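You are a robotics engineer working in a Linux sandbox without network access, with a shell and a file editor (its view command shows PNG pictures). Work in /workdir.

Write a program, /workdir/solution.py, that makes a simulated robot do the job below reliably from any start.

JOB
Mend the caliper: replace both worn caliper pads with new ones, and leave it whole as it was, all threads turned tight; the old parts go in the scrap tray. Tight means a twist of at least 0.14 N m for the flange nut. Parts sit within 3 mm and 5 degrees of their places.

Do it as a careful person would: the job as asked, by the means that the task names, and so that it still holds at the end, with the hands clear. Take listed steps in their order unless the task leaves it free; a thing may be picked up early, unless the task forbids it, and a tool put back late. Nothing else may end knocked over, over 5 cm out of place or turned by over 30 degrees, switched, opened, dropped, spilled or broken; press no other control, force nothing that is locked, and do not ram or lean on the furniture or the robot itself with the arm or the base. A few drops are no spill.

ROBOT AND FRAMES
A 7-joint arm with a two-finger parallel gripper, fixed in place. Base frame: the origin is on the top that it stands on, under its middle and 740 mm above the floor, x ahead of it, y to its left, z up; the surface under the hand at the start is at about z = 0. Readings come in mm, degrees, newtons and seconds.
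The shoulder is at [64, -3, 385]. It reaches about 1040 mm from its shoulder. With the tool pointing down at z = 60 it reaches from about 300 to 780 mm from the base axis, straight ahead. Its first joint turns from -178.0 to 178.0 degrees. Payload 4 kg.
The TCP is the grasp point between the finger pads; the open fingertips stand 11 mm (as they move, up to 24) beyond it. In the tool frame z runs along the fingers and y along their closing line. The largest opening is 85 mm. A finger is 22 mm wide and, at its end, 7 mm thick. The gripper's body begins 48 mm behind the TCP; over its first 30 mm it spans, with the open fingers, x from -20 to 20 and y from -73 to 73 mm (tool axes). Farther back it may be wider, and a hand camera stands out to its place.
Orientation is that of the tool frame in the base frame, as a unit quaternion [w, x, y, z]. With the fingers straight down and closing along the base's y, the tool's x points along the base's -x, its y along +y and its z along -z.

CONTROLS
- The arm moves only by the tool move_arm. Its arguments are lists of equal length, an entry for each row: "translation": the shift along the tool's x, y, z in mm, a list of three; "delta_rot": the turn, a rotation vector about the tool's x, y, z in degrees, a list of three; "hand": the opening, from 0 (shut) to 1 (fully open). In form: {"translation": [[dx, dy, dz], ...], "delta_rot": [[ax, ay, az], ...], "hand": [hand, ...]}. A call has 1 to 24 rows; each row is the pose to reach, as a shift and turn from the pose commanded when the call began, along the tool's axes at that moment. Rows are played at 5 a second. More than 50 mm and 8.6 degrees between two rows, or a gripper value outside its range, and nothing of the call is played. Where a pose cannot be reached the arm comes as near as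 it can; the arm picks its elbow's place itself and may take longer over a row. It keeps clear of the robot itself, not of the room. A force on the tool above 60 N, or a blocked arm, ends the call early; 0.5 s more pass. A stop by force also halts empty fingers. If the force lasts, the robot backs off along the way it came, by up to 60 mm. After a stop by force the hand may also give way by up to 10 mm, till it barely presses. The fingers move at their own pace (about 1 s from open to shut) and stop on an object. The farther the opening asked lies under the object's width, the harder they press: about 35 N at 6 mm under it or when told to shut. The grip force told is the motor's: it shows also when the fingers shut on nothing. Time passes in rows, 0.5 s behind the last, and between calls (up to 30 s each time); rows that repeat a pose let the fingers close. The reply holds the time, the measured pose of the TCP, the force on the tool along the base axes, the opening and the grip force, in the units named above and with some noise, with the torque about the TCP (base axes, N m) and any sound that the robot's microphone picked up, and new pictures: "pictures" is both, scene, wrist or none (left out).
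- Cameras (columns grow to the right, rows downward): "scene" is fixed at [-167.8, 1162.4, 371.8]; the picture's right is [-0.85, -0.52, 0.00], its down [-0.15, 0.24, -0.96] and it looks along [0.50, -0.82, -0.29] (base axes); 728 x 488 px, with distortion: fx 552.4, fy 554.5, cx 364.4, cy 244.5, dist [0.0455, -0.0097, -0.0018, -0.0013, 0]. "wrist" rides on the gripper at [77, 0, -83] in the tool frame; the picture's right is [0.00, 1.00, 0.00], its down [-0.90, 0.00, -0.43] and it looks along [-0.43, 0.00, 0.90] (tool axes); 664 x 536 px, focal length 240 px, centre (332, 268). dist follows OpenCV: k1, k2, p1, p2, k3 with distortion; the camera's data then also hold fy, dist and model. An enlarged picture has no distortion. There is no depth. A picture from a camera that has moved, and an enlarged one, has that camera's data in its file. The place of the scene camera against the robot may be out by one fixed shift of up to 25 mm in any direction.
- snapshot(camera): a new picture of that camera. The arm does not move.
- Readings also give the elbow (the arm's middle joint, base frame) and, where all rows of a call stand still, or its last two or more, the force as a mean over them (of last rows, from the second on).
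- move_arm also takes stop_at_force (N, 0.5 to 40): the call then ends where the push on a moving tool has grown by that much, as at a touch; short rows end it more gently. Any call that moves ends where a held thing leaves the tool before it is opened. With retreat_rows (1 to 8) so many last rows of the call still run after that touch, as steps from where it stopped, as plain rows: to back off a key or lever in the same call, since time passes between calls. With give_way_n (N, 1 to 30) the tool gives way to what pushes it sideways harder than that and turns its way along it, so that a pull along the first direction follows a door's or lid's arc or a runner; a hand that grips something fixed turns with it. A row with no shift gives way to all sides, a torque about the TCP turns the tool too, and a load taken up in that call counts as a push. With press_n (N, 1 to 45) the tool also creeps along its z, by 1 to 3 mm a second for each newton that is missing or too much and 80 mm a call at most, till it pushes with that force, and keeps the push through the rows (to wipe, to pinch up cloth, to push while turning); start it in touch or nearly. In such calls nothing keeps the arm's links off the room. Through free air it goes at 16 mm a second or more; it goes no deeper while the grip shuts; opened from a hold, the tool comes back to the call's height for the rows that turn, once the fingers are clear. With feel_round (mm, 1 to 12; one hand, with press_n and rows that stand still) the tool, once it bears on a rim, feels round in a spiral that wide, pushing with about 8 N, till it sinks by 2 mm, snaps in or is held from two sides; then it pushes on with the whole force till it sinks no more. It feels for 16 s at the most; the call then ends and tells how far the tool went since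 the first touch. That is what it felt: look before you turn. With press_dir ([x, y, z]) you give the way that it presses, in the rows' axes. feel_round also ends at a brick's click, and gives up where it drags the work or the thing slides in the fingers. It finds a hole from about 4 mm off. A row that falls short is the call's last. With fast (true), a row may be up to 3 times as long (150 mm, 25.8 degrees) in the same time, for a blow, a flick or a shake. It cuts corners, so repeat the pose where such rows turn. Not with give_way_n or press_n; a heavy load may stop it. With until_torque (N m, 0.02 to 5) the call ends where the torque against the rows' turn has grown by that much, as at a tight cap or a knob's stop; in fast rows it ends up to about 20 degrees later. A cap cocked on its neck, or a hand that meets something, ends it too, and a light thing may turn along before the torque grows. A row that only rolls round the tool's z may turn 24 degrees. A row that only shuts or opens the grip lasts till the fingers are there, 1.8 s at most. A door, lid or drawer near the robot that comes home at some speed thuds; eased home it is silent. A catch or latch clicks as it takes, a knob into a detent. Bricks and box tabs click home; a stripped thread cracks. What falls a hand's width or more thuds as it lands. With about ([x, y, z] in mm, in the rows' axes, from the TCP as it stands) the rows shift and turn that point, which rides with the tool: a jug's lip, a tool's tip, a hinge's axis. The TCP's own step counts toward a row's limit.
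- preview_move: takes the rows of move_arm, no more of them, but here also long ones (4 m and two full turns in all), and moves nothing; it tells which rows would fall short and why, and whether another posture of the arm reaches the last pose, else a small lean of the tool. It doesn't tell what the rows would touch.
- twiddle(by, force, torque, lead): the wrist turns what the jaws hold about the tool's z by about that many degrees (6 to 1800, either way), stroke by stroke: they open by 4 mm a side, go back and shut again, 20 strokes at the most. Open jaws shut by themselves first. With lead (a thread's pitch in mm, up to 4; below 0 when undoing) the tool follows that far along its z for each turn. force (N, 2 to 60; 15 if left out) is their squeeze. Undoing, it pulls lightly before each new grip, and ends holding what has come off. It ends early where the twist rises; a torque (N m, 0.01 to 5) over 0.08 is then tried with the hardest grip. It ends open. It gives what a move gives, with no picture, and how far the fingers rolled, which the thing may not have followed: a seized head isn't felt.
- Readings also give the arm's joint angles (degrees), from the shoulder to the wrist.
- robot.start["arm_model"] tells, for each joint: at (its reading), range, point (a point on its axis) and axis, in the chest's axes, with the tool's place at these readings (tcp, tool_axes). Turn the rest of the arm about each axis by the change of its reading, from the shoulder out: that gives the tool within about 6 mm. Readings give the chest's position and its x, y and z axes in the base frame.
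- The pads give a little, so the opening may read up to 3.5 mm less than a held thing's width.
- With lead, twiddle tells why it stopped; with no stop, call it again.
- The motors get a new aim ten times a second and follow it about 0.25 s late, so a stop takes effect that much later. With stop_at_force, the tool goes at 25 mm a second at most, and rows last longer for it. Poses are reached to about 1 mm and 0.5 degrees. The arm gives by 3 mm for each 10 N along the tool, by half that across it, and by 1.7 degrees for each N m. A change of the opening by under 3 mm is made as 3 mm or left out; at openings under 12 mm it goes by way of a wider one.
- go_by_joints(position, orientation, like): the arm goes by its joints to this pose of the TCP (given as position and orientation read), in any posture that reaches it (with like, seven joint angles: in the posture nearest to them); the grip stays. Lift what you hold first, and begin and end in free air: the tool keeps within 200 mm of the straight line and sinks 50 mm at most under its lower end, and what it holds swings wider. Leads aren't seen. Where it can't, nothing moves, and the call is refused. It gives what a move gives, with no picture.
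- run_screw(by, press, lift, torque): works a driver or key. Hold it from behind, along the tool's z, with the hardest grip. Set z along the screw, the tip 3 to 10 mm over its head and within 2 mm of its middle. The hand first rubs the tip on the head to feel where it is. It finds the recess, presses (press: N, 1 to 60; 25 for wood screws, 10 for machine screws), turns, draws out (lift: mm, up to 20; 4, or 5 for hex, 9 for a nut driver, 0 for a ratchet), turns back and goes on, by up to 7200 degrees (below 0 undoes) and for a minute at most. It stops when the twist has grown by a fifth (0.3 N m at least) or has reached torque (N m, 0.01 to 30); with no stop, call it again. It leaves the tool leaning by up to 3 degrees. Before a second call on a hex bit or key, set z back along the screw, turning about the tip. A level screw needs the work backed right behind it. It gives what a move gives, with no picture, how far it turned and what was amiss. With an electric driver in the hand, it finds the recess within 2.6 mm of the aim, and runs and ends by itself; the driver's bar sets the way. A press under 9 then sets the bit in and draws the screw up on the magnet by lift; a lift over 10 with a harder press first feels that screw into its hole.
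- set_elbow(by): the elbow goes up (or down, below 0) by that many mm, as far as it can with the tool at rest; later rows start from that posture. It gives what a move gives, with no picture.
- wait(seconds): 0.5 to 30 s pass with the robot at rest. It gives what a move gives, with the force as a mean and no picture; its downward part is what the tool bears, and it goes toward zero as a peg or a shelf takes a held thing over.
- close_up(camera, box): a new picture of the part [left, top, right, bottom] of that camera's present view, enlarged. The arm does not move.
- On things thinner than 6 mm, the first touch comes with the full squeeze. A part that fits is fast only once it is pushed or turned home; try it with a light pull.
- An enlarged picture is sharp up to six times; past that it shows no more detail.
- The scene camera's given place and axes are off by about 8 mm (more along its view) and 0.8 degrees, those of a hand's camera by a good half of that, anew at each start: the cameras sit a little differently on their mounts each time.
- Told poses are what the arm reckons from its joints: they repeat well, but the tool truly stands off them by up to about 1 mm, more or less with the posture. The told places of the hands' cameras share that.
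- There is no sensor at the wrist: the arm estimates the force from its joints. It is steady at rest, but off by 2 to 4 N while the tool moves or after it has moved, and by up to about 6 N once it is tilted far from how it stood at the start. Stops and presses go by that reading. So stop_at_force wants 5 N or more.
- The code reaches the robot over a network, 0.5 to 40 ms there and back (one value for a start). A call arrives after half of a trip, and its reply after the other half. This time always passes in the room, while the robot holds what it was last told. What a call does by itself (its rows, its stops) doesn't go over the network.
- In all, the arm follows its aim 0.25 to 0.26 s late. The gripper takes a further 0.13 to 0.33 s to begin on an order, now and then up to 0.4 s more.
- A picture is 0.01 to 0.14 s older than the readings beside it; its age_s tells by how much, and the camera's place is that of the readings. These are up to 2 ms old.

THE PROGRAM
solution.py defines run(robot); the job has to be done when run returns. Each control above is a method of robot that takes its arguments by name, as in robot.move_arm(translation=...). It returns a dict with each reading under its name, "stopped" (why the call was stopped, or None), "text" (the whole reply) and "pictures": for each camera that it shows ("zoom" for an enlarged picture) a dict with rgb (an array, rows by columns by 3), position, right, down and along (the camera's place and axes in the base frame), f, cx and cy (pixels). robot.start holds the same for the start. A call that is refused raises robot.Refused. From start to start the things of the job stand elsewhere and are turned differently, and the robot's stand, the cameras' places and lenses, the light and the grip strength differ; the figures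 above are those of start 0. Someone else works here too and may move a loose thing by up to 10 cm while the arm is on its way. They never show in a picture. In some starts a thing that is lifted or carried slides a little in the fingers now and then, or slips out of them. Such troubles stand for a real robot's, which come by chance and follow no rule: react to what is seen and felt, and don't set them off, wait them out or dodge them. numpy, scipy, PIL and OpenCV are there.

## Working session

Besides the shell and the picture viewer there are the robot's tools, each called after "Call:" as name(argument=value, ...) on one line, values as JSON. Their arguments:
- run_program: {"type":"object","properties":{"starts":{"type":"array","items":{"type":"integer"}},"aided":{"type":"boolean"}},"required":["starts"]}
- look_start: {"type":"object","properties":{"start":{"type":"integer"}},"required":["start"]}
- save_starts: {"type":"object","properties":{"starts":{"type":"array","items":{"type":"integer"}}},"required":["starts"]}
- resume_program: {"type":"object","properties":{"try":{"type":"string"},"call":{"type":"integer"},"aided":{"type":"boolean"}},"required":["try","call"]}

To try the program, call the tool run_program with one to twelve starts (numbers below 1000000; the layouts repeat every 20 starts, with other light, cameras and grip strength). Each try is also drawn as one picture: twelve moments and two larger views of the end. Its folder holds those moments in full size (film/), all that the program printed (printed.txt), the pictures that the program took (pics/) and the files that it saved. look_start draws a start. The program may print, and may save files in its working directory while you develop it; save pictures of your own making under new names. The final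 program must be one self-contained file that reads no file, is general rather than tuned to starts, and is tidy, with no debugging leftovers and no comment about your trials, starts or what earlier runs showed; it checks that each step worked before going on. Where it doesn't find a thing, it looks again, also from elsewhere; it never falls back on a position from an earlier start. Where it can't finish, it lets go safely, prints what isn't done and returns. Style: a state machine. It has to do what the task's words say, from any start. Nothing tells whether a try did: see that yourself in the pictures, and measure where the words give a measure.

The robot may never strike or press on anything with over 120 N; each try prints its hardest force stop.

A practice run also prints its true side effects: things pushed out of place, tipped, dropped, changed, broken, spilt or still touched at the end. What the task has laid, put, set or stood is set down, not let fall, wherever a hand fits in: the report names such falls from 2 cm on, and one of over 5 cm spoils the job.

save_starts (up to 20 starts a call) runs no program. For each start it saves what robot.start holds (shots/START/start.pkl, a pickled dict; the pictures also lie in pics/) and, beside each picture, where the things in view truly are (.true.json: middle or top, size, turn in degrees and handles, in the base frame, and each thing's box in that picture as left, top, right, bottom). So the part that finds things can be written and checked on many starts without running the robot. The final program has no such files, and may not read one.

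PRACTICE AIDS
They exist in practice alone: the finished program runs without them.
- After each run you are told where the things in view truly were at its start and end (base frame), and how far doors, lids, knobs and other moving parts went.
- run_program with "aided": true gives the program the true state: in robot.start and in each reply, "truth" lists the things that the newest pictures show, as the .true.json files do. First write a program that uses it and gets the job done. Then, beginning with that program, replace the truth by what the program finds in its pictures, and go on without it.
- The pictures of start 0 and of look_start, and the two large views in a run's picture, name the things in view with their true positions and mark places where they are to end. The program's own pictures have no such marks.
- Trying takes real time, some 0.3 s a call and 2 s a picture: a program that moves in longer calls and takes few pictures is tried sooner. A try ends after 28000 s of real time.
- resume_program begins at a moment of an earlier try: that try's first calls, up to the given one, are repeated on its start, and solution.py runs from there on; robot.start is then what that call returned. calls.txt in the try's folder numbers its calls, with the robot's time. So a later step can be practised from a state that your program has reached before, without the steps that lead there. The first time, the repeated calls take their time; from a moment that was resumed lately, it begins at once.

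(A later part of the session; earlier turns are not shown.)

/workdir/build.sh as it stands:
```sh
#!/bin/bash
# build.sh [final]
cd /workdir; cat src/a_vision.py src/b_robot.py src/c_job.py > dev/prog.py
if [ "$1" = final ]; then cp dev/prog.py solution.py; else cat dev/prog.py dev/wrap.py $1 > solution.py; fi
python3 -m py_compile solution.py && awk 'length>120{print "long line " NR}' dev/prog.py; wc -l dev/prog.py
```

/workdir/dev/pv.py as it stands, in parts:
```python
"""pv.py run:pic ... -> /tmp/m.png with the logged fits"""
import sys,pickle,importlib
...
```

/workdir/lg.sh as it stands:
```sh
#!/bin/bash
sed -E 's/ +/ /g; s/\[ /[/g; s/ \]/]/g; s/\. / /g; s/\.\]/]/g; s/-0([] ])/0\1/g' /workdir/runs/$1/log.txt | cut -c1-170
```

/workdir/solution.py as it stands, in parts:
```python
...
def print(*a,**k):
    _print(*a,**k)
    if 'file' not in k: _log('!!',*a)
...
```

Call:
resume_program(try="058_start167", call=301, aided=true)

```text
start 167: the program ran to its end; ended at 784 s after 39 calls; force stops 0; side effects: none; picture: runs/059_start167/film.png
truly, at the start (base frame, mm): pad retainer middle [275.0, 480.0, 92.0], turned -90.0 degrees; new caliper pad middle [235.0, 250.0, 45.0], turned -90.0 degrees; new caliper pad middle [310.0, 250.0, 45.0], turned -90.0 degrees; flange nut middle [275.0, 550.0, 104.0], turned -90.0 degrees; flange nut middle [275.0, 410.0, 104.0], turned -90.0 degrees; worn caliper pad middle [256.0, 480.0, 73.0], turned -90.0 degrees; worn caliper pad middle [294.0, 480.0, 73.0], turned 90.0 degrees; scrap top [275.0, 730.0, 16.0], turned -90.0 degrees; caliper leaflet middle [570.0, 447.0, 133.0], turned -88.0 degrees; brake caliper middle [275.0, 480.0, 63.0], turned -90.0 degrees; caliper board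 middle [305.0, 480.0, 13.0], turned -90.0 degrees
truly, at the end (base frame, mm): pad retainer middle [396.0, 501.0, 19.0], turned -90.0 degrees; new caliper pad middle [261.0, 480.0, 73.0], turned -89.0 degrees; new caliper pad middle [311.0, 250.0, 45.0], turned -90.0 degrees; flange nut middle [388.0, 331.0, 18.0], turned 0.0 degrees; flange nut middle [388.0, 379.0, 18.0], turned -1.0 degrees; worn caliper pad middle [276.0, 773.0, 20.0], turned 180.0 degrees; worn caliper pad middle [275.0, 699.0, 20.0], turned 0.0 degrees; scrap top [275.0, 730.0, 16.0], turned -90.0 degrees; brake caliper middle [275.0, 480.0, 63.0], turned -90.0 degrees; caliper board middle [305.0, 480.0, 13.0], turned -90.0 degrees; scrap tray middle [275.0, 730.0, 27.0], turned -90.0 degrees; caliper leaflet middle [570.0, 447.0, 133.0], turned -88.0 degrees
clock 784.3
```

```bash
cd /workdir; cd dev; python3 mkresume.py 058_start176 143 'job.retainer' RECOVER 'self.fitted(self.retainer) and not self.grip or self.troubles>3 or self.steps>8'; cd ..; ./build.sh dev/x2.py
```

```text
1510 dev/prog.py
```

Call:
resume_program(try="058_start176", call=503, aided=true)

```text
start 176: the program ran to its end; ended at 1300 s after 38 calls; force stops 0; side effects: none; picture: runs/060_start176/film.png
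truly, at the start (base frame, mm): pad retainer middle [275.0, 480.0, 92.0], turned -90.0 degrees; new caliper pad middle [235.0, 250.0, 45.0], turned -90.0 degrees; new caliper pad middle [310.0, 250.0, 45.0], turned -90.0 degrees; flange nut middle [275.0, 550.0, 104.0], turned -90.0 degrees; flange nut middle [275.0, 410.0, 104.0], turned -90.0 degrees; worn caliper pad middle [256.0, 480.0, 73.0], turned -90.0 degrees; worn caliper pad middle [294.0, 480.0, 73.0], turned 90.0 degrees; scrap top [275.0, 730.0, 16.0], turned -90.0 degrees; brake caliper middle [275.0, 480.0, 63.0], turned -90.0 degrees; caliper board middle [305.0, 480.0, 13.0], turned -90.0 degrees; caliper leaflet middle [557.0, 467.0, 133.0], turned -90.0 degrees
truly, at the end (base frame, mm): pad retainer middle [275.0, 480.0, 92.0], turned -90.0 degrees; new caliper pad middle [260.0, 481.0, 73.0], turned -90.0 degrees; new caliper pad middle [289.0, 481.0, 73.0], turned 90.0 degrees; flange nut middle [386.0, 332.0, 18.0], turned 0.0 degrees; flange nut middle [388.0, 381.0, 18.0], turned 0.0 degrees; worn caliper pad middle [275.0, 768.0, 20.0], turned -179.0 degrees; worn caliper pad middle [276.0, 699.0, 20.0], turned 0.0 degrees; scrap top [275.0, 730.0, 16.0], turned -90.0 degrees; brake caliper middle [275.0, 480.0, 63.0], turned -90.0 degrees; caliper board middle [305.0, 480.0, 13.0], turned -90.0 degrees; caliper leaflet middle [557.0, 467.0, 133.0], turned -90.0 degrees; scrap tray middle [275.0, 730.0, 27.0], turned -90.0 degrees
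clock 1299.8
```

```bash
cd /workdir; ./lg.sh 060_start176 | grep -vE 'fit caliper|caliper \[|swing|swung' | cut -c1-150 | head -40; cd dev; python3 mkresume.py 058_start182 110 'job.nuts[1]' RECOVER 'self.fitted(self.nuts[1]) and not self.grip or self.troubles>4 or self.steps>10'; cd ..; sed -i 's/^    #HOOK/    job.nuts.reverse(); job.part=job.nuts[0]/; s/self.fitted(self.nuts\[1\])/self.fitted(self.nuts[0])/' dev/x2.py; ./build.sh dev/x2.py
```

```text
1214 == RECOVER
1215 fingers 85.0 84.7 0.2
1250 fit ret pic 0 0.61 [-9.3 100 69.9 19.1 -6.3 -58] err [0.2 -0.1 -0.4] tilt 58
1250 STUDY True [-9.3 100 69.9 19.1 -6.3 -58] other err [0.2 -0.1 -0.4] tilt 58
1250 == INSTALL
1250 plan [0 -55 3.5 -90 35 0] 35.0 seat [0 0] 0
1273 fit ret pic 3 0.71 [-9.5 99.9 70.4 19.2 -6.2 -58.1] err [0 -0.3 0] tilt 58
1273 plan [0 -55 3.5 -90 35 0] 35.0 seat [0 0] 0
1278 lower short 0.4 lateral [-0.2 0.1] hand [-11.4 81.7 141.1 -73.7 -23.1 6.7] F [0.4, 0.2, 0.7] q [83 67 15 44 4 86 32]
1280 fingers 0 22.1 40.2
1283 plan HELD [0 -55 3.5 -90 35 0] 35.0 seat [0 0] 0
1290 fit ret pic 4 0.69 in hand [-42.5 0.1 -59.8 89.9 -0.1 -34.4] err [-0.5 -0.6 -0.8] tilt 0
1296 lower short -1.6 lateral [0.1 -0.2] hand [0.3 -69.3 102.7 -89.5 35 0] F [-1.5, -3.1, 3.7] q [14 58 -47 130 -26 -23 81]
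1298 fingers 35.0 35.7 0.1
1300 fit ret pic 6 0.79 [0.1 0.2 79.2 0.5 0 0] err [0 0.3 0.4] tilt 0
1510 dev/prog.py
```

Call:
resume_program(try="058_start182", call=541, aided=true)

```text
start 182: the program ran to its end; ended at 1381 s after 81 calls; force stops 0; side effects: none; picture: runs/061_start182/film.png
truly, at the start (base frame, mm): pad retainer middle [275.0, 430.0, 92.0], turned -90.0 degrees; new caliper pad middle [236.0, 200.0, 45.0], turned -90.0 degrees; new caliper pad middle [311.0, 200.0, 45.0], turned -90.0 degrees; flange nut middle [275.0, 500.0, 104.0], turned -90.0 degrees; flange nut middle [275.0, 360.0, 104.0], turned -90.0 degrees; worn caliper pad middle [256.0, 430.0, 73.0], turned -90.0 degrees; worn caliper pad middle [294.0, 430.0, 73.0], turned 90.0 degrees; scrap top [275.0, 680.0, 16.0], turned -90.0 degrees; brake caliper middle [275.0, 430.0, 63.0], turned -90.0 degrees; caliper board middle [305.0, 430.0, 13.0], turned -90.0 degrees; scrap tray middle [275.0, 680.0, 27.0], turned -90.0 degrees
truly, at the end (base frame, mm): pad retainer middle [275.0, 431.0, 92.0], turned -90.0 degrees; new caliper pad middle [290.0, 431.0, 73.0], turned 90.0 degrees; new caliper pad middle [260.0, 431.0, 73.0], turned -90.0 degrees; flange nut middle [387.0, 280.0, 18.0], turned 0.0 degrees; flange nut middle [275.0, 360.0, 113.0], turned 60.0 degrees; worn caliper pad middle [271.0, 717.0, 20.0], turned -176.0 degrees; worn caliper pad middle [275.0, 649.0, 20.0], turned 0.0 degrees; scrap top [275.0, 680.0, 16.0], turned -90.0 degrees; brake caliper middle [275.0, 430.0, 63.0], turned -90.0 degrees; caliper board middle [305.0, 430.0, 13.0], turned -90.0 degrees; caliper leaflet middle [580.0, 430.0, 133.0], turned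 -90.0 degrees; scrap tray middle [275.0, 680.0, 27.0], turned -90.0 degrees
clock 1381.3
```

```bash
cd /workdir; ./lg.sh 061_start182 | grep -vE 'fit caliper|caliper \[|swing|swung' | cut -c1-150 | head -70
```

```text
1226 == RECOVER
1227 fingers 85.0 85.1 0.1
1262 fit nut pic 0 0.65 [127.7 -55.2 10.6 145.8 0.3 179.6] err [-0.4 -0.9 -1.4] tilt 180
1262 STUDY True [127.8 -55.2 10.8 145.8 0 180] LEVEL err [-0.4 -0.9 -1.2] tilt 180
1262 == INSTALL
1262 == PARK
1262 plan [0.9 1.6 3.2 -120 -38 -180] 30.6 seat [112 -205.2] 0
1283 fit nut pic 3 0.76 [127.2 -54.9 10.8 125.8 0 180] err [-1 -0.6 -1.2] tilt 180
1283 plan [0.9 1.6 3.2 -120 -38 -180] 30.6 seat [112 -205.2] 0
1288 lower short 0.4 lateral [0.1 -0.1] hand [121.9 -66.9 27 -114.7 38.2 -0.6] F [-1.5, -1.2, 0.5] q [7 71 -38 127 -10 -40 61]
1290 fingers 0 21.6 23.6
1291 plan HELD [0.9 1.6 3.2 -120 -38 -180] 30.6 seat [112 -205.2] 0
1307 fit nut pic 4 0.81 in hand [-1 0 -20.1 -113.7 19 -143.5] err [-0.9 0.4 0.3] tilt 105
1311 lower short -1.1 lateral [0.7 -1.4] hand [112.7 -217.2 27.1 90 -34.4 0] F [-0.2, -0.7, 0.4] q [-22 69 -39 126 -13 -6 -72]
1312 fingers 30.6 30.4 0.1
1314 fit nut pic 5 0.80 [109.7 -204.4 11 -9.7 28.9 -107.2] err [-0.7 0.2 -1] tilt 105
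1314 == INSTALL
1314 == PARK
1314 plan [1.4 2.4 -0.3 -120 68 0] 30.6 seat [112 -200] 45
1329 fit nut pic 6 0.35 [109.8 -205.6 11 -10.3 28.9 -107.2] err [-0.5 -1 -1] tilt 105
1329 plan [1.4 2.4 -0.3 -120 68 0] 30.6 seat [112 -200] 45
1334 lower short 0.6 lateral [0.6 0.2] hand [110.8 -192 28.2 -91.9 -36.9 0.1] F [-1.6, 2.8, 1.2] q [50 65 -3 85 26 64 17]
1336 fingers 0 22.0 23.7
1337 plan HELD [1.4 2.4 -0.3 -120 68 0] 30.6 seat [112 -200] 45
1348 fit nut pic 7 0.78 in hand [1.1 0 -22.7 102.7 27.4 -64] err [-0.4 -0.9 -1.7] tilt 45
1352 lower short -2.1 lateral [-0.4 0.3] hand [104.1 -199.8 27 179.8 22 -0.1] F [-2.4, 1.9, 3.9] q [74 59 36 133 31 -22 -88]
1353 fingers 30.6 30.8 0.1
1356 fit nut pic 8 0.79 [109.1 -200.2 0 -59.1 0 0] err [-0.4 -0.8 -1.2] tilt 0
1356 == INSTALL
1356 plan [0 0 2.6 -90 0 0] 30.0 seat [0 -70] 0
1360 fit nut pic 9 0.77 [108.5 -200.1 0 -59.2 0 0] err [-1 -0.7 -1.2] tilt 0
1360 plan [0 0 2.6 -90 0 0] 30.0 seat [0 -70] 0
1365 lower short 0.0 lateral [-0.1 -0.7] hand [108.4 -200.8 26.9 -149.3 0 -0.1] F [-1.3, 1.0, 3.1] q [24 52 -15 116 42 18 -44]
1367 fingers 0 16.7 23.3
1368 plan HELD [0 0 2.6 -90 0 0] 30.0 seat [0 -70] 0
1371 elbow [14 37 -31 114 30 37 -33] [30 33 -7 114 7 33 -11] 0.6
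1373 fit nut pic 10 0.61 in hand [0.1 0 -26.9 90 0 -0.8] err [-0.9 -0.8 -1.3] tilt 1
1378 lower short -0.0 lateral [-0.2 -0.2] hand [-0.3 -70.4 122.9 -149.9 1.1 0] F [-1.0, -1.0, 1.9] q [57 38 -4 112 6 29 -35]
1379 fingers 30.0 30.4 0.1
1381 fit nut pic 12 0.55 [0.3 -69.7 96.4 -59.5 0 0] err [0.1 -0.1 0.3] tilt 0
```

```bash
cd /workdir; ./build.sh final; python3 -m pyflakes solution.py 2>&1 | head; python3 - <<'E'
import ast,re
s=open('/workdir/solution.py').read(); t=ast.parse(s)
names=[n.name for n in ast.walk(t) if isinstance(n,(ast.FunctionDef,ast.ClassDef))]+[x.id for n in t.body if isinstance(n,ast.Assign) for tg in n.targets for x in ast.walk(tg) if isinstance(x,ast.Name)]+[a.asname or a.name for n in t.body if isinstance(n,(ast.Import,ast.ImportFrom)) for a in n.names]
print('used once:',[n for n in set(names) if len(re.findall(r'\b'+n+r'\b',s,re.I))<2])
E
grep -nE 'open\(|pickle|truth|TODO|debug' solution.py; cp -r src /tmp/src_062; sed -n '/^def grounded/,/^class Thread/p' solution.py
```

```text
1510 dev/prog.py
python3.13: No module named pyflakes
used once: []
def grounded(shape, place, floor):
    return raised(place, floor - apply(place, shape.corners)[:, 2].min())


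def levelled(shape, place, rank=0):
    """The pose of a shape turned about its middle till one of its six sides is up: with rank 0, the uppermost."""
    sides = sorted((way * axis for axis in place[:3, :3].T for way in (-1, 1)), key=itemgetter(2), reverse=True)
    turn = pose(apply(place, shape.middle))
    turn[:3, :3] = Rotation.align_vectors([(0, 0, 1)], [sides[rank]])[0].as_matrix()
    return turn @ pose(-turn[:3, 3]) @ place


def retainer_on(caliper):
    return [(RETAINER, raised(caliper, RETAINER_Z))]


def clearance(points, things):
    return min(shape.distance(apply(inv(place), points)).min() for shape, place in things)


def resting(shape, spot=(0, 0), yaw=0, pitch=0, floor=0):
    """The pose of a shape with its middle over a spot and its lowest corner on a floor."""
    return grounded(shape, pose((*spot, 0), yaw, pitch) @ pose(-shape.middle), floor)


def floor_seat(shape, spot, yaw=0, pitch=0, tilt=0, floor=0):
    """A seat on a floor, where a part is set down on one edge with a tilt and tips flat."""
    place = resting(shape, spot, yaw, pitch, floor)
    entry = grounded(shape, place @ pose(pitch=tilt), floor)
    return Seat(place, tilt=inv(place) @ entry, effort=15 * (abs(tilt) + abs(pitch)))


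# Seats, in the caliper's frame.
STUDS = [Seat(pose((0, s * STUD_Y, NUT_Z + THREAD_TRAVEL)), THREADED, 6) for s in (-1, 1)]
SLOTS = [Seat(pose((s * SLOT_X, 0, SLOT_Z), 90 + 90 * s), SEATED, 46) for s in (-1, 1)]
BRIDGE = Seat(pose((0, 0, RETAINER_Z)), SEATED, 23)
NUT_PARKS = [floor_seat(NUT, (112, y)) for y in (-100, -150, -200, -250)]
NUT_PARKS += [floor_seat(NUT, (112, y), yaw, pitch, tilt) for pitch, tilt in ((0, 45), (105, 0))
              for yaw in (0, 90, 180, 270) for y in (-150, -200, -250)]
RETAINER_PARKS = [floor_seat(RETAINER, spot, tilt=tilt) for tilt in (0, 38, -38)
                  for spot in ((120, 21), (120, -270), (-88, 0))]
WORN_PARKS, NEW_PARKS = ([floor_seat(pad, (112, y), 90 * side, 90 * side, -tilt * side) for tilt in (0, 40)
                          for y in (-240, -280, -320) for side in (1, -1)] for pad in (WORN_PAD, NEW_PAD))
SET_DOWN_SPOTS = [(112, -280, 0), (112, -180, 0), (120, 20, 0), (-190, 60, 0)]
# These are in the tray's frame, turned so that x points toward the caliper: on its floor, or on the other pad.
TRAY_SEATS = [floor_seat(WORN_PAD, (x, 0), 90 - 90 * side, 90 * side, -tilt * side, floor)._replace(slack=slack)
              for floor, slack in ((TRAY_FLOOR, LEVEL), (TRAY_FLOOR + 10, LOOSE))
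              for tilt in (21, 36, 51) for x in (-38, 34, 42) for side in (1, -1)]


class Kind(NamedTuple):
    name: str
    shape: Shape
    period: int  # the turn about z that leaves it as it was
    lookalikes: tuple  # turns about z that change its looks only a little
    fallen: float  # the pitch at which it lies after a fall
    seats: list
    parks: list
    grips: list
    reach: float = 4  # how far its edges are sought from where they should be
    held_slack: tuple = GRIPPED


FLAT_GRIPS = [grip_at((0, 0, 2.6), NUT_FLATS, yaw) for yaw in range(30, 360, 60)]
CORNER_GRIPS = [grip_at((0, 0, 2.6), NUT_FLATS + 2, yaw, effort=250) for yaw in range(0, 360, 15) if yaw % 60 != 30]
FLANGE_GRIPS = [grip_at(apply(pose((0, 0, 0.8), yaw, pitch), (0, 0, -3)), NUT_FLANGE, yaw, pitch, play=9, effort=300)
                for yaw in range(0, 360, 60) for pitch in (68, -68, 105, -105, 142, -142)]
BAR_GRIPS = [grip_at((0, 29 * side, 1.5), RETAINER_WIDTH, -90 * side) for side in (1, -1)]
BAR_GRIPS += [grip_at((0, y, height), RETAINER_WIDTH, yaw, play=play, effort=effort + 4 * abs(y))
              for y in (0, -29, 29, -44, 44) for yaw in (-90, 90)
              for height, play, effort in ((1.5, 13, 400), (3.5, 7, 700))]
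BAR_GRIPS += [grip_at((0, y, 3.5), RETAINER_WIDTH, yaw, pitch, effort=800 + 4 * abs(y))
              for y in (0, -29, 29, -55, 55) for yaw in (-90, 90) for pitch in (35, -35)]
BAR_GRIPS += [grip_at((4 * side, y, 4), RETAINER_THICKNESS, yaw, roll=side * yaw, play=play, effort=effort + 4 * abs(y))
              for y in (0, -29, 29) for yaw in (-90, 90) for side in (1, -1) for play, effort in ((14, 900), (9, 1200))]
FACE_GRIPS = [grip_at((0, 0, 48.7), PAD_THICKNESS, yaw) for yaw in (-90, 90)]
EDGE_GRIPS = [grip_at((depth * side, 0, height), TAB_WIDTH, 90 - 90 * side, -42, effort=effort) for side in (1, -1)
              for depth, height, effort in ((8.2, 54.9, 200), (3.8, 54.9, 500), (-5.6, 53.5, 800))]
BODY_GRIPS = [grip_at((depth * side, y * end, 22), PAD_HEIGHT, yaw, roll=-side * yaw, play=play, effort=effort)
              for side in (1, -1) for end in (1, -1) for yaw in (-90, 90)
              for depth, y, play, effort in ((3, 29, 10, 500), (1, 29, 6, 700), (2, 48, 9, 1000))]
NUTS = Kind('flange nut', NUT, 60, (0, 20, 40), 0, STUDS, NUT_PARKS, FLAT_GRIPS + CORNER_GRIPS + FLANGE_GRIPS,
            reach=2, held_slack=PINCHED)
RETAINERS = Kind('pad retainer', RETAINER, 180, (0,), 0, [BRIDGE], RETAINER_PARKS, BAR_GRIPS, 8)
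WORN_PADS = Kind('worn pad', WORN_PAD, 360, (0, 180), 90, SLOTS, WORN_PARKS, EDGE_GRIPS + BODY_GRIPS)
NEW_PADS = Kind('new pad', NEW_PAD, 360, (0, 180), 90, SLOTS, NEW_PARKS, FACE_GRIPS + EDGE_GRIPS + BODY_GRIPS)
TRAYS = Kind('scrap tray', TRAY, 180, (0, 90), 0, [], [], [], 8)


class Thread(Enum):
```

Call:
run_program(starts=[1020,1021,1022,1023,1024,1025,1026,1027,1028,1029])

```text
start 1020: the program ran to its end; ended at 1047 s after 482 calls; force stops 0; side effects: none; picture: runs/062_start1020/film.png
truly, at the start (base frame, mm): pad retainer middle [275.0, 480.0, 92.0], turned -90.0 degrees; new caliper pad middle [235.0, 250.0, 45.0], turned -90.0 degrees; new caliper pad middle [310.0, 250.0, 45.0], turned -90.0 degrees; flange nut middle [275.0, 550.0, 104.0], turned -90.0 degrees; flange nut middle [275.0, 410.0, 104.0], turned -90.0 degrees; worn caliper pad middle [256.0, 480.0, 73.0], turned -90.0 degrees; worn caliper pad middle [294.0, 480.0, 73.0], turned 90.0 degrees; scrap top [275.0, 730.0, 16.0], turned -90.0 degrees; brake caliper middle [275.0, 480.0, 63.0], turned -90.0 degrees; caliper board middle [305.0, 480.0, 13.0], turned -90.0 degrees; caliper leaflet middle [567.0, 472.0, 133.0], turned -90.0 degrees
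truly, at the end (base frame, mm): pad retainer middle [275.0, 480.0, 92.0], turned -90.0 degrees; new caliper pad middle [290.0, 480.0, 73.0], turned 90.0 degrees; new caliper pad middle [260.0, 480.0, 73.0], turned -90.0 degrees; flange nut middle [275.0, 550.0, 104.0], turned 36.0 degrees; flange nut middle [275.0, 410.0, 104.0], turned 35.0 degrees; worn caliper pad middle [275.0, 771.0, 20.0], turned 180.0 degrees; worn caliper pad middle [276.0, 698.0, 20.0], turned 0.0 degrees; scrap top [275.0, 730.0, 16.0], turned -90.0 degrees; brake caliper middle [275.0, 480.0, 63.0], turned -90.0 degrees; caliper board middle [305.0, 480.0, 13.0], turned -90.0 degrees; caliper leaflet middle [567.0, 472.0, 133.0], turned -90.0 degrees; scrap tray middle [275.0, 730.0, 27.0], turned -90.0 degrees

start 1021: the program ran to its end; ended at 965 s after 475 calls; force stops 0; side effects: none; picture: runs/062_start1021/film.png
truly, at the start (base frame, mm): pad retainer middle [275.0, 430.0, 92.0], turned -90.0 degrees; new caliper pad middle [235.0, 200.0, 45.0], turned -90.0 degrees; new caliper pad middle [310.0, 200.0, 45.0], turned -90.0 degrees; flange nut middle [275.0, 500.0, 104.0], turned -90.0 degrees; flange nut middle [275.0, 360.0, 104.0], turned -90.0 degrees; worn caliper pad middle [256.0, 430.0, 73.0], turned -90.0 degrees; worn caliper pad middle [294.0, 430.0, 73.0], turned 90.0 degrees; scrap top [275.0, 680.0, 16.0], turned -90.0 degrees; caliper leaflet middle [568.0, 365.0, 133.0], turned -90.0 degrees; brake caliper middle [275.0, 430.0, 63.0], turned -90.0 degrees; caliper board middle [305.0, 430.0, 13.0], turned -90.0 degrees
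truly, at the end (base frame, mm): pad retainer middle [275.0, 432.0, 92.0], turned -90.0 degrees; new caliper pad middle [260.0, 432.0, 73.0], turned -90.0 degrees; new caliper pad middle [290.0, 431.0, 73.0], turned 90.0 degrees; flange nut middle [275.0, 501.0, 104.0], turned 39.0 degrees; flange nut middle [275.0, 361.0, 104.0], turned -142.0 degrees; worn caliper pad middle [275.0, 725.0, 20.0], turned 180.0 degrees; worn caliper pad middle [276.0, 649.0, 20.0], turned 0.0 degrees; scrap top [275.0, 681.0, 16.0], turned -90.0 degrees; brake caliper middle [275.0, 431.0, 63.0], turned -90.0 degrees; caliper board middle [305.0, 431.0, 13.0], turned -90.0 degrees; caliper leaflet middle [568.0, 365.0, 133.0], turned -90.0 degrees; scrap tray middle [275.0, 681.0, 27.0], turned -90.0 degrees

start 1022: the program ran to its end; ended at 956 s after 473 calls; force stops 0; side effects: none; picture: runs/062_start1022/film.png
truly, at the start (base frame, mm): pad retainer middle [275.0, 430.0, 92.0], turned -90.0 degrees; new caliper pad middle [235.0, 200.0, 45.0], turned -90.0 degrees; new caliper pad middle [310.0, 200.0, 45.0], turned -90.0 degrees; flange nut middle [275.0, 500.0, 104.0], turned -90.0 degrees; flange nut middle [275.0, 360.0, 104.0], turned -90.0 degrees; worn caliper pad middle [256.0, 430.0, 73.0], turned -90.0 degrees; worn caliper pad middle [294.0, 430.0, 73.0], turned 90.0 degrees; scrap top [275.0, 680.0, 16.0], turned -90.0 degrees; brake caliper middle [275.0, 430.0, 63.0], turned -90.0 degrees; caliper board middle [305.0, 430.0, 13.0], turned -90.0 degrees; caliper leaflet middle [580.0, 430.0, 133.0], turned -90.0 degrees
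truly, at the end (base frame, mm): pad retainer middle [275.0, 431.0, 92.0], turned -90.0 degrees; new caliper pad middle [290.0, 430.0, 73.0], turned 90.0 degrees; new caliper pad middle [260.0, 430.0, 73.0], turned -90.0 degrees; flange nut middle [275.0, 500.0, 104.0], turned 36.0 degrees; flange nut middle [275.0, 360.0, 104.0], turned -24.0 degrees; worn caliper pad middle [275.0, 723.0, 20.0], turned 180.0 degrees; worn caliper pad middle [275.0, 648.0, 20.0], turned 0.0 degrees; scrap top [275.0, 680.0, 16.0], turned -90.0 degrees; brake caliper middle [275.0, 430.0, 63.0], turned -90.0 degrees; caliper board middle [305.0, 430.0, 13.0], turned -90.0 degrees; caliper leaflet middle [580.0, 430.0, 133.0], turned -90.0 degrees; scrap tray middle [275.0, 680.0, 27.0], turned -90.0 degrees

start 1023: the program ran to its end; ended at 963 s after 473 calls; force stops 0; side effects: none; picture: runs/062_start1023/film.png
truly, at the start (base frame, mm): pad retainer middle [225.0, 480.0, 92.0], turned -90.0 degrees; new caliper pad middle [185.0, 250.0, 45.0], turned -90.0 degrees; new caliper pad middle [260.0, 250.0, 45.0], turned -90.0 degrees; flange nut middle [225.0, 550.0, 104.0], turned -90.0 degrees; flange nut middle [225.0, 410.0, 104.0], turned -90.0 degrees; worn caliper pad middle [206.0, 480.0, 73.0], turned -90.0 degrees; worn caliper pad middle [244.0, 480.0, 73.0], turned 90.0 degrees; scrap top [225.0, 730.0, 16.0], turned -90.0 degrees; brake caliper middle [225.0, 480.0, 63.0], turned -90.0 degrees; caliper board middle [255.0, 480.0, 13.0], turned -90.0 degrees; scrap tray middle [225.0, 730.0, 27.0], turned -90.0 degrees
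truly, at the end (base frame, mm): pad retainer middle [225.0, 480.0, 92.0], turned -90.0 degrees; new caliper pad middle [210.0, 481.0, 73.0], turned -90.0 degrees; new caliper pad middle [240.0, 481.0, 73.0], turned 90.0 degrees; flange nut middle [225.0, 550.0, 104.0], turned 37.0 degrees; flange nut middle [225.0, 410.0, 104.0], turned 36.0 degrees; worn caliper pad middle [224.0, 770.0, 20.0], turned 179.0 degrees; worn caliper pad middle [226.0, 698.0, 20.0], turned 0.0 degrees; scrap top [225.0, 730.0, 16.0], turned -90.0 degrees; brake caliper middle [225.0, 480.0, 63.0], turned -90.0 degrees; caliper board middle [255.0, 480.0, 13.0], turned -90.0 degrees; caliper leaflet middle [520.0, 526.0, 133.0], turned -93.0 degrees; scrap tray middle [225.0, 730.0, 27.0], turned -90.0 degrees

start 1024: the program ran to its end; ended at 1026 s after 478 calls; force stops 0; side effects: none; picture: runs/062_start1024/film.png
truly, at the start (base frame, mm): pad retainer middle [225.0, 530.0, 92.0], turned -90.0 degrees; new caliper pad middle [186.0, 300.0, 45.0], turned -90.0 degrees; new caliper pad middle [261.0, 300.0, 45.0], turned -90.0 degrees; flange nut middle [225.0, 600.0, 104.0], turned -90.0 degrees; flange nut middle [225.0, 460.0, 104.0], turned -90.0 degrees; worn caliper pad middle [206.0, 530.0, 73.0], turned -90.0 degrees; worn caliper pad middle [244.0, 530.0, 73.0], turned 90.0 degrees; scrap top [225.0, 780.0, 16.0], turned -90.0 degrees; brake caliper middle [225.0, 530.0, 63.0], turned -90.0 degrees; caliper board middle [255.0, 530.0, 13.0], turned -90.0 degrees; caliper leaflet middle [529.0, 534.0, 133.0], turned -90.0 degrees
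truly, at the end (base frame, mm): pad retainer middle [225.0, 530.0, 92.0], turned -90.0 degrees; new caliper pad middle [210.0, 530.0, 73.0], turned -90.0 degrees; new caliper pad middle [240.0, 530.0, 73.0], turned 90.0 degrees; flange nut middle [225.0, 600.0, 104.0], turned 37.0 degrees; flange nut middle [225.0, 460.0, 104.0], turned 35.0 degrees; worn caliper pad middle [225.0, 822.0, 20.0], turned 180.0 degrees; worn caliper pad middle [226.0, 748.0, 20.0], turned 0.0 degrees; scrap top [225.0, 780.0, 16.0], turned -90.0 degrees; brake caliper middle [225.0, 530.0, 63.0], turned -90.0 degrees; caliper board middle [255.0, 530.0, 13.0], turned -90.0 degrees; caliper leaflet middle [529.0, 534.0, 133.0], turned -90.0 degrees; scrap tray middle [225.0, 780.0, 27.0], turned -90.0 degrees

start 1025: the program ran to its end; ended at 1106 s after 499 calls; force stops 0; side effects: none; picture: runs/062_start1025/film.png
truly, at the start (base frame, mm): pad retainer middle [275.0, 430.0, 92.0], turned -90.0 degrees; new caliper pad middle [235.0, 200.0, 45.0], turned -90.0 degrees; new caliper pad middle [310.0, 200.0, 45.0], turned -90.0 degrees; flange nut middle [275.0, 500.0, 104.0], turned -90.0 degrees; flange nut middle [275.0, 360.0, 104.0], turned -90.0 degrees; worn caliper pad middle [256.0, 430.0, 73.0], turned -90.0 degrees; worn caliper pad middle [294.0, 430.0, 73.0], turned 90.0 degrees; scrap top [275.0, 680.0, 16.0], turned -90.0 degrees; brake caliper middle [275.0, 430.0, 63.0], turned -90.0 degrees; caliper board middle [305.0, 430.0, 13.0], turned -90.0 degrees
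truly, at the end (base frame, mm): pad retainer middle [275.0, 430.0, 92.0], turned -90.0 degrees; new caliper pad middle [290.0, 429.0, 73.0], turned 90.0 degrees; new caliper pad middle [260.0, 430.0, 73.0], turned -90.0 degrees; flange nut middle [275.0, 500.0, 104.0], turned 41.0 degrees; flange nut middle [275.0, 360.0, 104.0], turned -21.0 degrees; worn caliper pad middle [276.0, 719.0, 20.0], turned -180.0 degrees; worn caliper pad middle [275.0, 647.0, 20.0], turned 1.0 degrees; scrap top [275.0, 680.0, 16.0], turned -90.0 degrees; brake caliper middle [275.0, 430.0, 63.0], turned -90.0 degrees; caliper board middle [305.0, 430.0, 13.0], turned -90.0 degrees; caliper leaflet middle [566.0, 361.0, 133.0], turned -92.0 degrees; scrap tray middle [275.0, 680.0, 27.0], turned -90.0 degrees

start 1026: the program ran to its end; ended at 1375 s after 622 calls; force stops 0; side effects: none; picture: runs/062_start1026/film.png
truly, at the start (base frame, mm): pad retainer middle [225.0, 480.0, 92.0], turned -90.0 degrees; new caliper pad middle [186.0, 250.0, 45.0], turned -90.0 degrees; new caliper pad middle [261.0, 250.0, 45.0], turned -90.0 degrees; flange nut middle [225.0, 550.0, 104.0], turned -90.0 degrees; flange nut middle [225.0, 410.0, 104.0], turned -90.0 degrees; worn caliper pad middle [206.0, 480.0, 73.0], turned -90.0 degrees; worn caliper pad middle [244.0, 480.0, 73.0], turned 90.0 degrees; scrap top [225.0, 730.0, 16.0], turned -90.0 degrees; caliper leaflet middle [518.0, 496.0, 133.0], turned -87.0 degrees; brake caliper middle [225.0, 480.0, 63.0], turned -90.0 degrees; caliper board middle [255.0, 480.0, 13.0], turned -90.0 degrees
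truly, at the end (base frame, mm): pad retainer middle [225.0, 481.0, 92.0], turned -90.0 degrees; new caliper pad middle [211.0, 481.0, 73.0], turned -90.0 degrees; new caliper pad middle [240.0, 481.0, 73.0], turned 90.0 degrees; flange nut middle [225.0, 551.0, 104.0], turned 40.0 degrees; flange nut middle [225.0, 411.0, 104.0], turned -81.0 degrees; worn caliper pad middle [225.0, 772.0, 20.0], turned -180.0 degrees; worn caliper pad middle [225.0, 698.0, 20.0], turned 1.0 degrees; scrap top [225.0, 730.0, 16.0], turned -90.0 degrees; brake caliper middle [225.0, 481.0, 63.0], turned -90.0 degrees; caliper board middle [255.0, 480.0, 13.0], turned -90.0 degrees; caliper leaflet middle [518.0, 496.0, 133.0], turned -87.0 degrees; scrap tray middle [225.0, 730.0, 27.0], turned -90.0 degrees
PARK: stopped in row 9: the held thing left the tool; the commanded pose is now the measured one
PARK: the fingers missed the flange nut

start 1027: the program ran to its end; ended at 1042 s after 482 calls; force stops 0; side effects: none; picture: runs/062_start1027/film.png
truly, at the start (base frame, mm): pad retainer middle [275.0, 480.0, 92.0], turned -90.0 degrees; new caliper pad middle [236.0, 250.0, 45.0], turned -90.0 degrees; new caliper pad middle [311.0, 250.0, 45.0], turned -90.0 degrees; flange nut middle [275.0, 550.0, 104.0], turned -90.0 degrees; flange nut middle [275.0, 410.0, 104.0], turned -90.0 degrees; worn caliper pad middle [256.0, 480.0, 73.0], turned -90.0 degrees; worn caliper pad middle [294.0, 480.0, 73.0], turned 90.0 degrees; scrap top [275.0, 730.0, 16.0], turned -90.0 degrees; brake caliper middle [275.0, 480.0, 63.0], turned -90.0 degrees; caliper board middle [305.0, 480.0, 13.0], turned -90.0 degrees; caliper leaflet middle [570.0,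 447.0, 133.0], turned -88.0 degrees
truly, at the end (base frame, mm): pad retainer middle [275.0, 481.0, 92.0], turned -90.0 degrees; new caliper pad middle [290.0, 481.0, 73.0], turned 90.0 degrees; new caliper pad middle [260.0, 481.0, 73.0], turned -90.0 degrees; flange nut middle [275.0, 550.0, 104.0], turned 41.0 degrees; flange nut middle [275.0, 410.0, 104.0], turned 41.0 degrees; worn caliper pad middle [275.0, 772.0, 20.0], turned -180.0 degrees; worn caliper pad middle [276.0, 698.0, 20.0], turned 0.0 degrees; scrap top [275.0, 730.0, 16.0], turned -90.0 degrees; brake caliper middle [275.0, 480.0, 63.0], turned -90.0 degrees; caliper board middle [305.0, 480.0, 13.0], turned -90.0 degrees; caliper leaflet middle [570.0, 447.0, 133.0], turned -88.0 degrees; scrap tray middle [275.0, 730.0, 27.0], turned -90.0 degrees

start 1028: the program ran to its end; ended at 965 s after 471 calls; force stops 0; side effects: none; picture: runs/062_start1028/film.png
truly, at the start (base frame, mm): pad retainer middle [275.0, 530.0, 92.0], turned -90.0 degrees; new caliper pad middle [235.0, 300.0, 45.0], turned -90.0 degrees; new caliper pad middle [310.0, 300.0, 45.0], turned -90.0 degrees; flange nut middle [275.0, 600.0, 104.0], turned -90.0 degrees; flange nut middle [275.0, 460.0, 104.0], turned -90.0 degrees; worn caliper pad middle [256.0, 530.0, 73.0], turned -90.0 degrees; worn caliper pad middle [294.0, 530.0, 73.0], turned 90.0 degrees; scrap top [275.0, 780.0, 16.0], turned -90.0 degrees; brake caliper middle [275.0, 530.0, 63.0], turned -90.0 degrees; caliper board middle [305.0, 530.0, 13.0], turned -90.0 degrees
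truly, at the end (base frame, mm): pad retainer middle [275.0, 531.0, 92.0], turned -90.0 degrees; new caliper pad middle [260.0, 530.0, 73.0], turned -90.0 degrees; new caliper pad middle [290.0, 530.0, 73.0], turned 90.0 degrees; flange nut middle [275.0, 600.0, 104.0], turned 39.0 degrees; flange nut middle [275.0, 460.0, 104.0], turned 38.0 degrees; worn caliper pad middle [274.0, 819.0, 20.0], turned 180.0 degrees; worn caliper pad middle [274.0, 748.0, 20.0], turned -1.0 degrees; scrap top [275.0, 780.0, 16.0], turned -90.0 degrees; brake caliper middle [275.0, 530.0, 63.0], turned -90.0 degrees; caliper board middle [305.0, 530.0, 13.0], turned -90.0 degrees; caliper leaflet middle [579.0, 530.0, 133.0], turned -90.0 degrees; scrap tray middle [275.0, 780.0, 27.0], turned -90.0 degrees

start 1029: the program ran to its end; ended at 1031 s after 497 calls; force stops 0; side effects: none; picture: runs/062_start1029/film.png
truly, at the start (base frame, mm): pad retainer middle [275.0, 480.0, 92.0], turned -90.0 degrees; new caliper pad middle [236.0, 250.0, 45.0], turned -90.0 degrees; new caliper pad middle [311.0, 250.0, 45.0], turned -90.0 degrees; flange nut middle [275.0, 550.0, 104.0], turned -90.0 degrees; flange nut middle [275.0, 410.0, 104.0], turned -90.0 degrees; worn caliper pad middle [256.0, 480.0, 73.0], turned -90.0 degrees; worn caliper pad middle [294.0, 480.0, 73.0], turned 90.0 degrees; scrap top [275.0, 730.0, 16.0], turned -90.0 degrees; brake caliper middle [275.0, 480.0, 63.0], turned -90.0 degrees; caliper board middle [305.0, 480.0, 13.0], turned -90.0 degrees; caliper leaflet middle [568.0, 470.0, 133.0], turned -90.0 degrees
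truly, at the end (base frame, mm): pad retainer middle [275.0, 481.0, 92.0], turned -90.0 degrees; new caliper pad middle [260.0, 480.0, 73.0], turned -90.0 degrees; new caliper pad middle [290.0, 481.0, 73.0], turned 90.0 degrees; flange nut middle [275.0, 550.0, 104.0], turned 37.0 degrees; flange nut middle [275.0, 410.0, 104.0], turned 37.0 degrees; worn caliper pad middle [275.0, 771.0, 20.0], turned 179.0 degrees; worn caliper pad middle [275.0, 699.0, 20.0], turned 0.0 degrees; scrap top [275.0, 730.0, 16.0], turned -90.0 degrees; brake caliper middle [275.0, 480.0, 63.0], turned -90.0 degrees; caliper board middle [305.0, 480.0, 13.0], turned -90.0 degrees; caliper leaflet middle [568.0, 470.0, 133.0], turned -90.0 degrees; scrap tray middle [275.0, 730.0, 27.0], turned -90.0 degrees
INSTALL: stopped in row 3: the held thing left the tool; the commanded pose is now the measured one
```

View /workdir/runs/062_start1026/film.png

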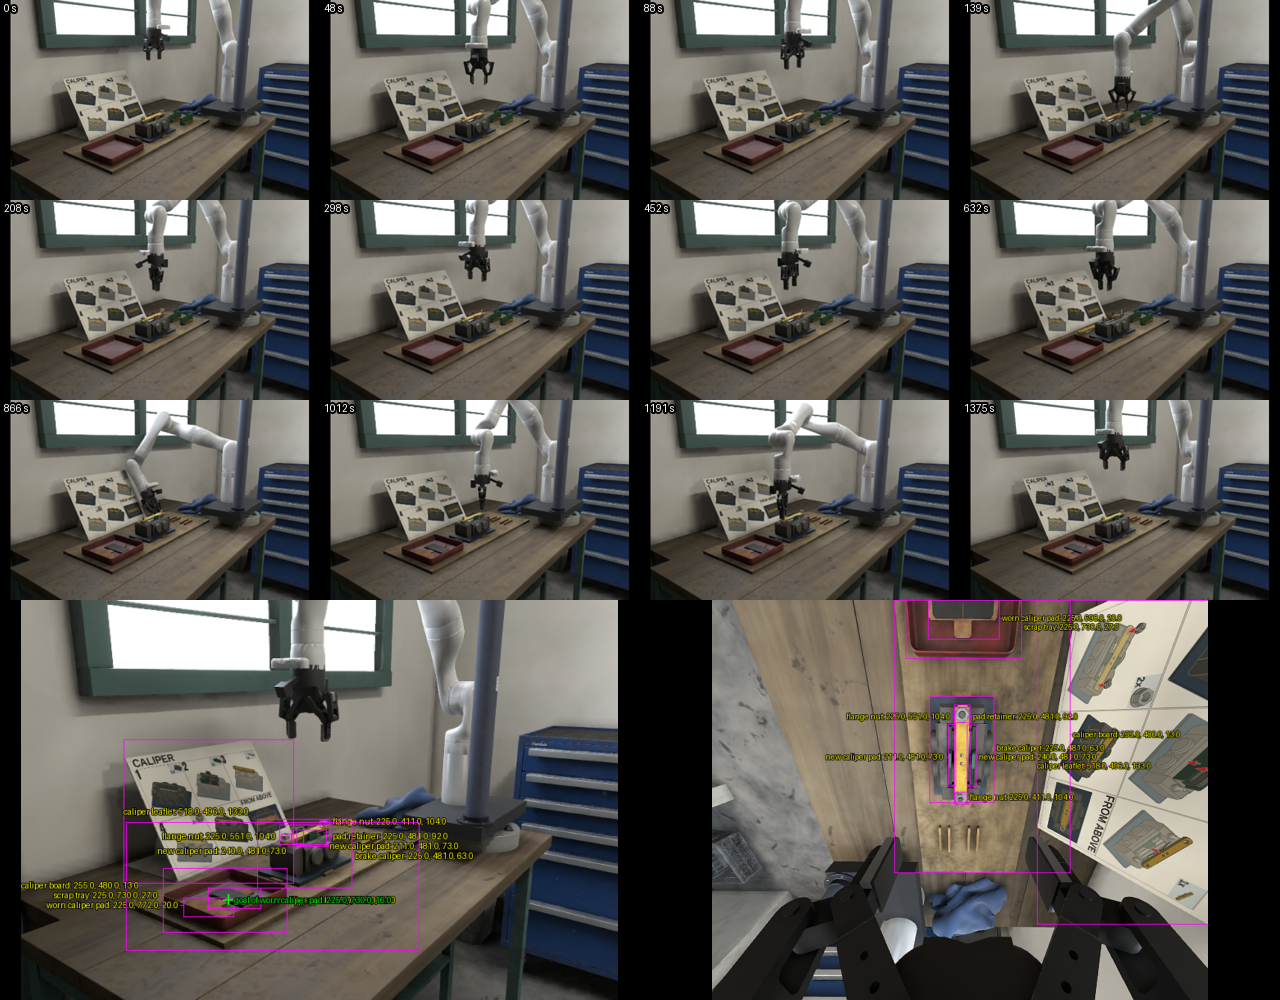

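View /workdir/runs/062_start1029/film.png

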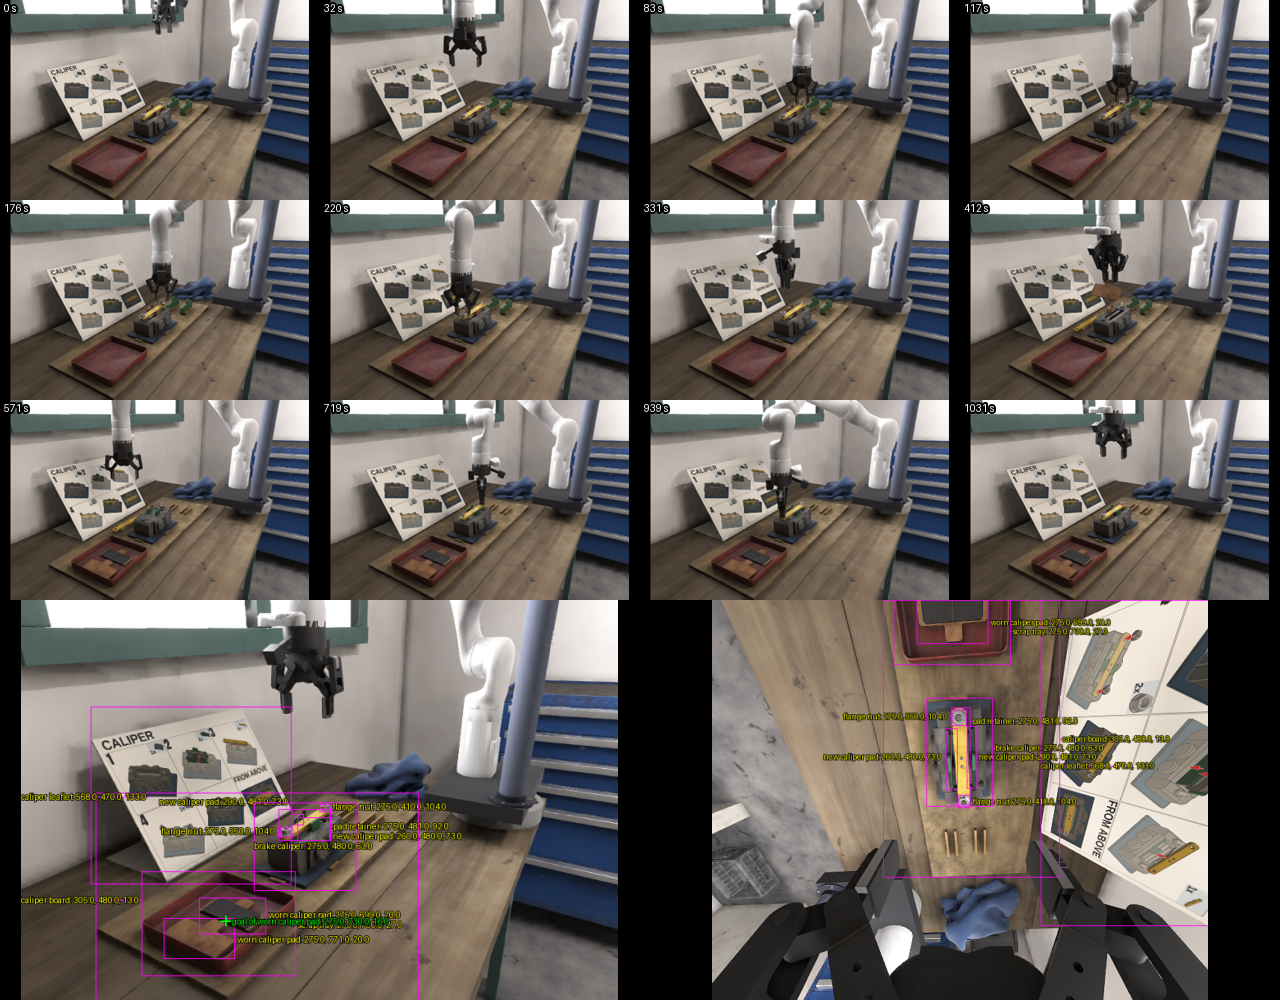

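```bash
cd /workdir; ls runs/062_start1026 runs/062_start1026/pics | head -20; ls runs/062_start1026/pics | wc -l; ls runs/062_start1029/pics | wc -l; grep -vE 's (move_arm|close_up|go_by_joints|snapshot|set_elbow|wait)$' runs/062_start1026/calls.txt | head; grep -vE 's (move_arm|close_up|go_by_joints|snapshot|set_elbow|wait)$' runs/062_start1029/calls.txt | head
```

```text
runs/062_start1026:
calls.txt
film
film.png
pics
printed.txt
solution.py

runs/062_start1026/pics:
000_scene.json
000_scene.png
000_wrist.json
000_wrist.png
001_wrist.json
001_wrist.png
003_wrist.json
003_wrist.png
004_zoom.json
004_zoom.png
009_wrist.json
288
204
```

```bash
cd /workdir; cat > dev/sheet.py <<'E'
"""sheet.py run first last [step] -> /tmp/m.png of the zooms by call number"""
import sys,glob,cv2,numpy as np,os
run=sys.argv[1]; a,b=int(sys.argv[2]),int(sys.argv[3]); step=int(sys.argv[4]) if len(sys.argv)>4 else 1
T={int(l.split()[0]):l.split()[1] for l in open(f'/workdir/runs/{run}/calls.txt')}
fs=[f for f in sorted(glob.glob(f'/workdir/runs/{run}/pics/*.png'),key=lambda f:int(os.path.basename(f).split('_')[0])) if 'zoom' in f and a<=int(os.path.basename(f).split('_')[0])<=b][::step]
ims=[]
for f in fs:
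    n=int(os.path.basename(f).split('_')[0]); im=cv2.resize(cv2.imread(f),(200,161),interpolation=cv2.INTER_AREA)
    cv2.putText(im,f'{n} {T.get(n,"")}',(3,14),0,.45,(0,255,255),1); ims.append(im)
while len(ims)%8: ims.append(np.zeros_like(ims[0]))
cv2.imwrite('/tmp/m.png',np.vstack([np.hstack(ims[i:i+8]) for i in range(0,len(ims),8)])); print(len(fs))
E
python3 dev/sheet.py 062_start1026 1 270
```

```text
62
```

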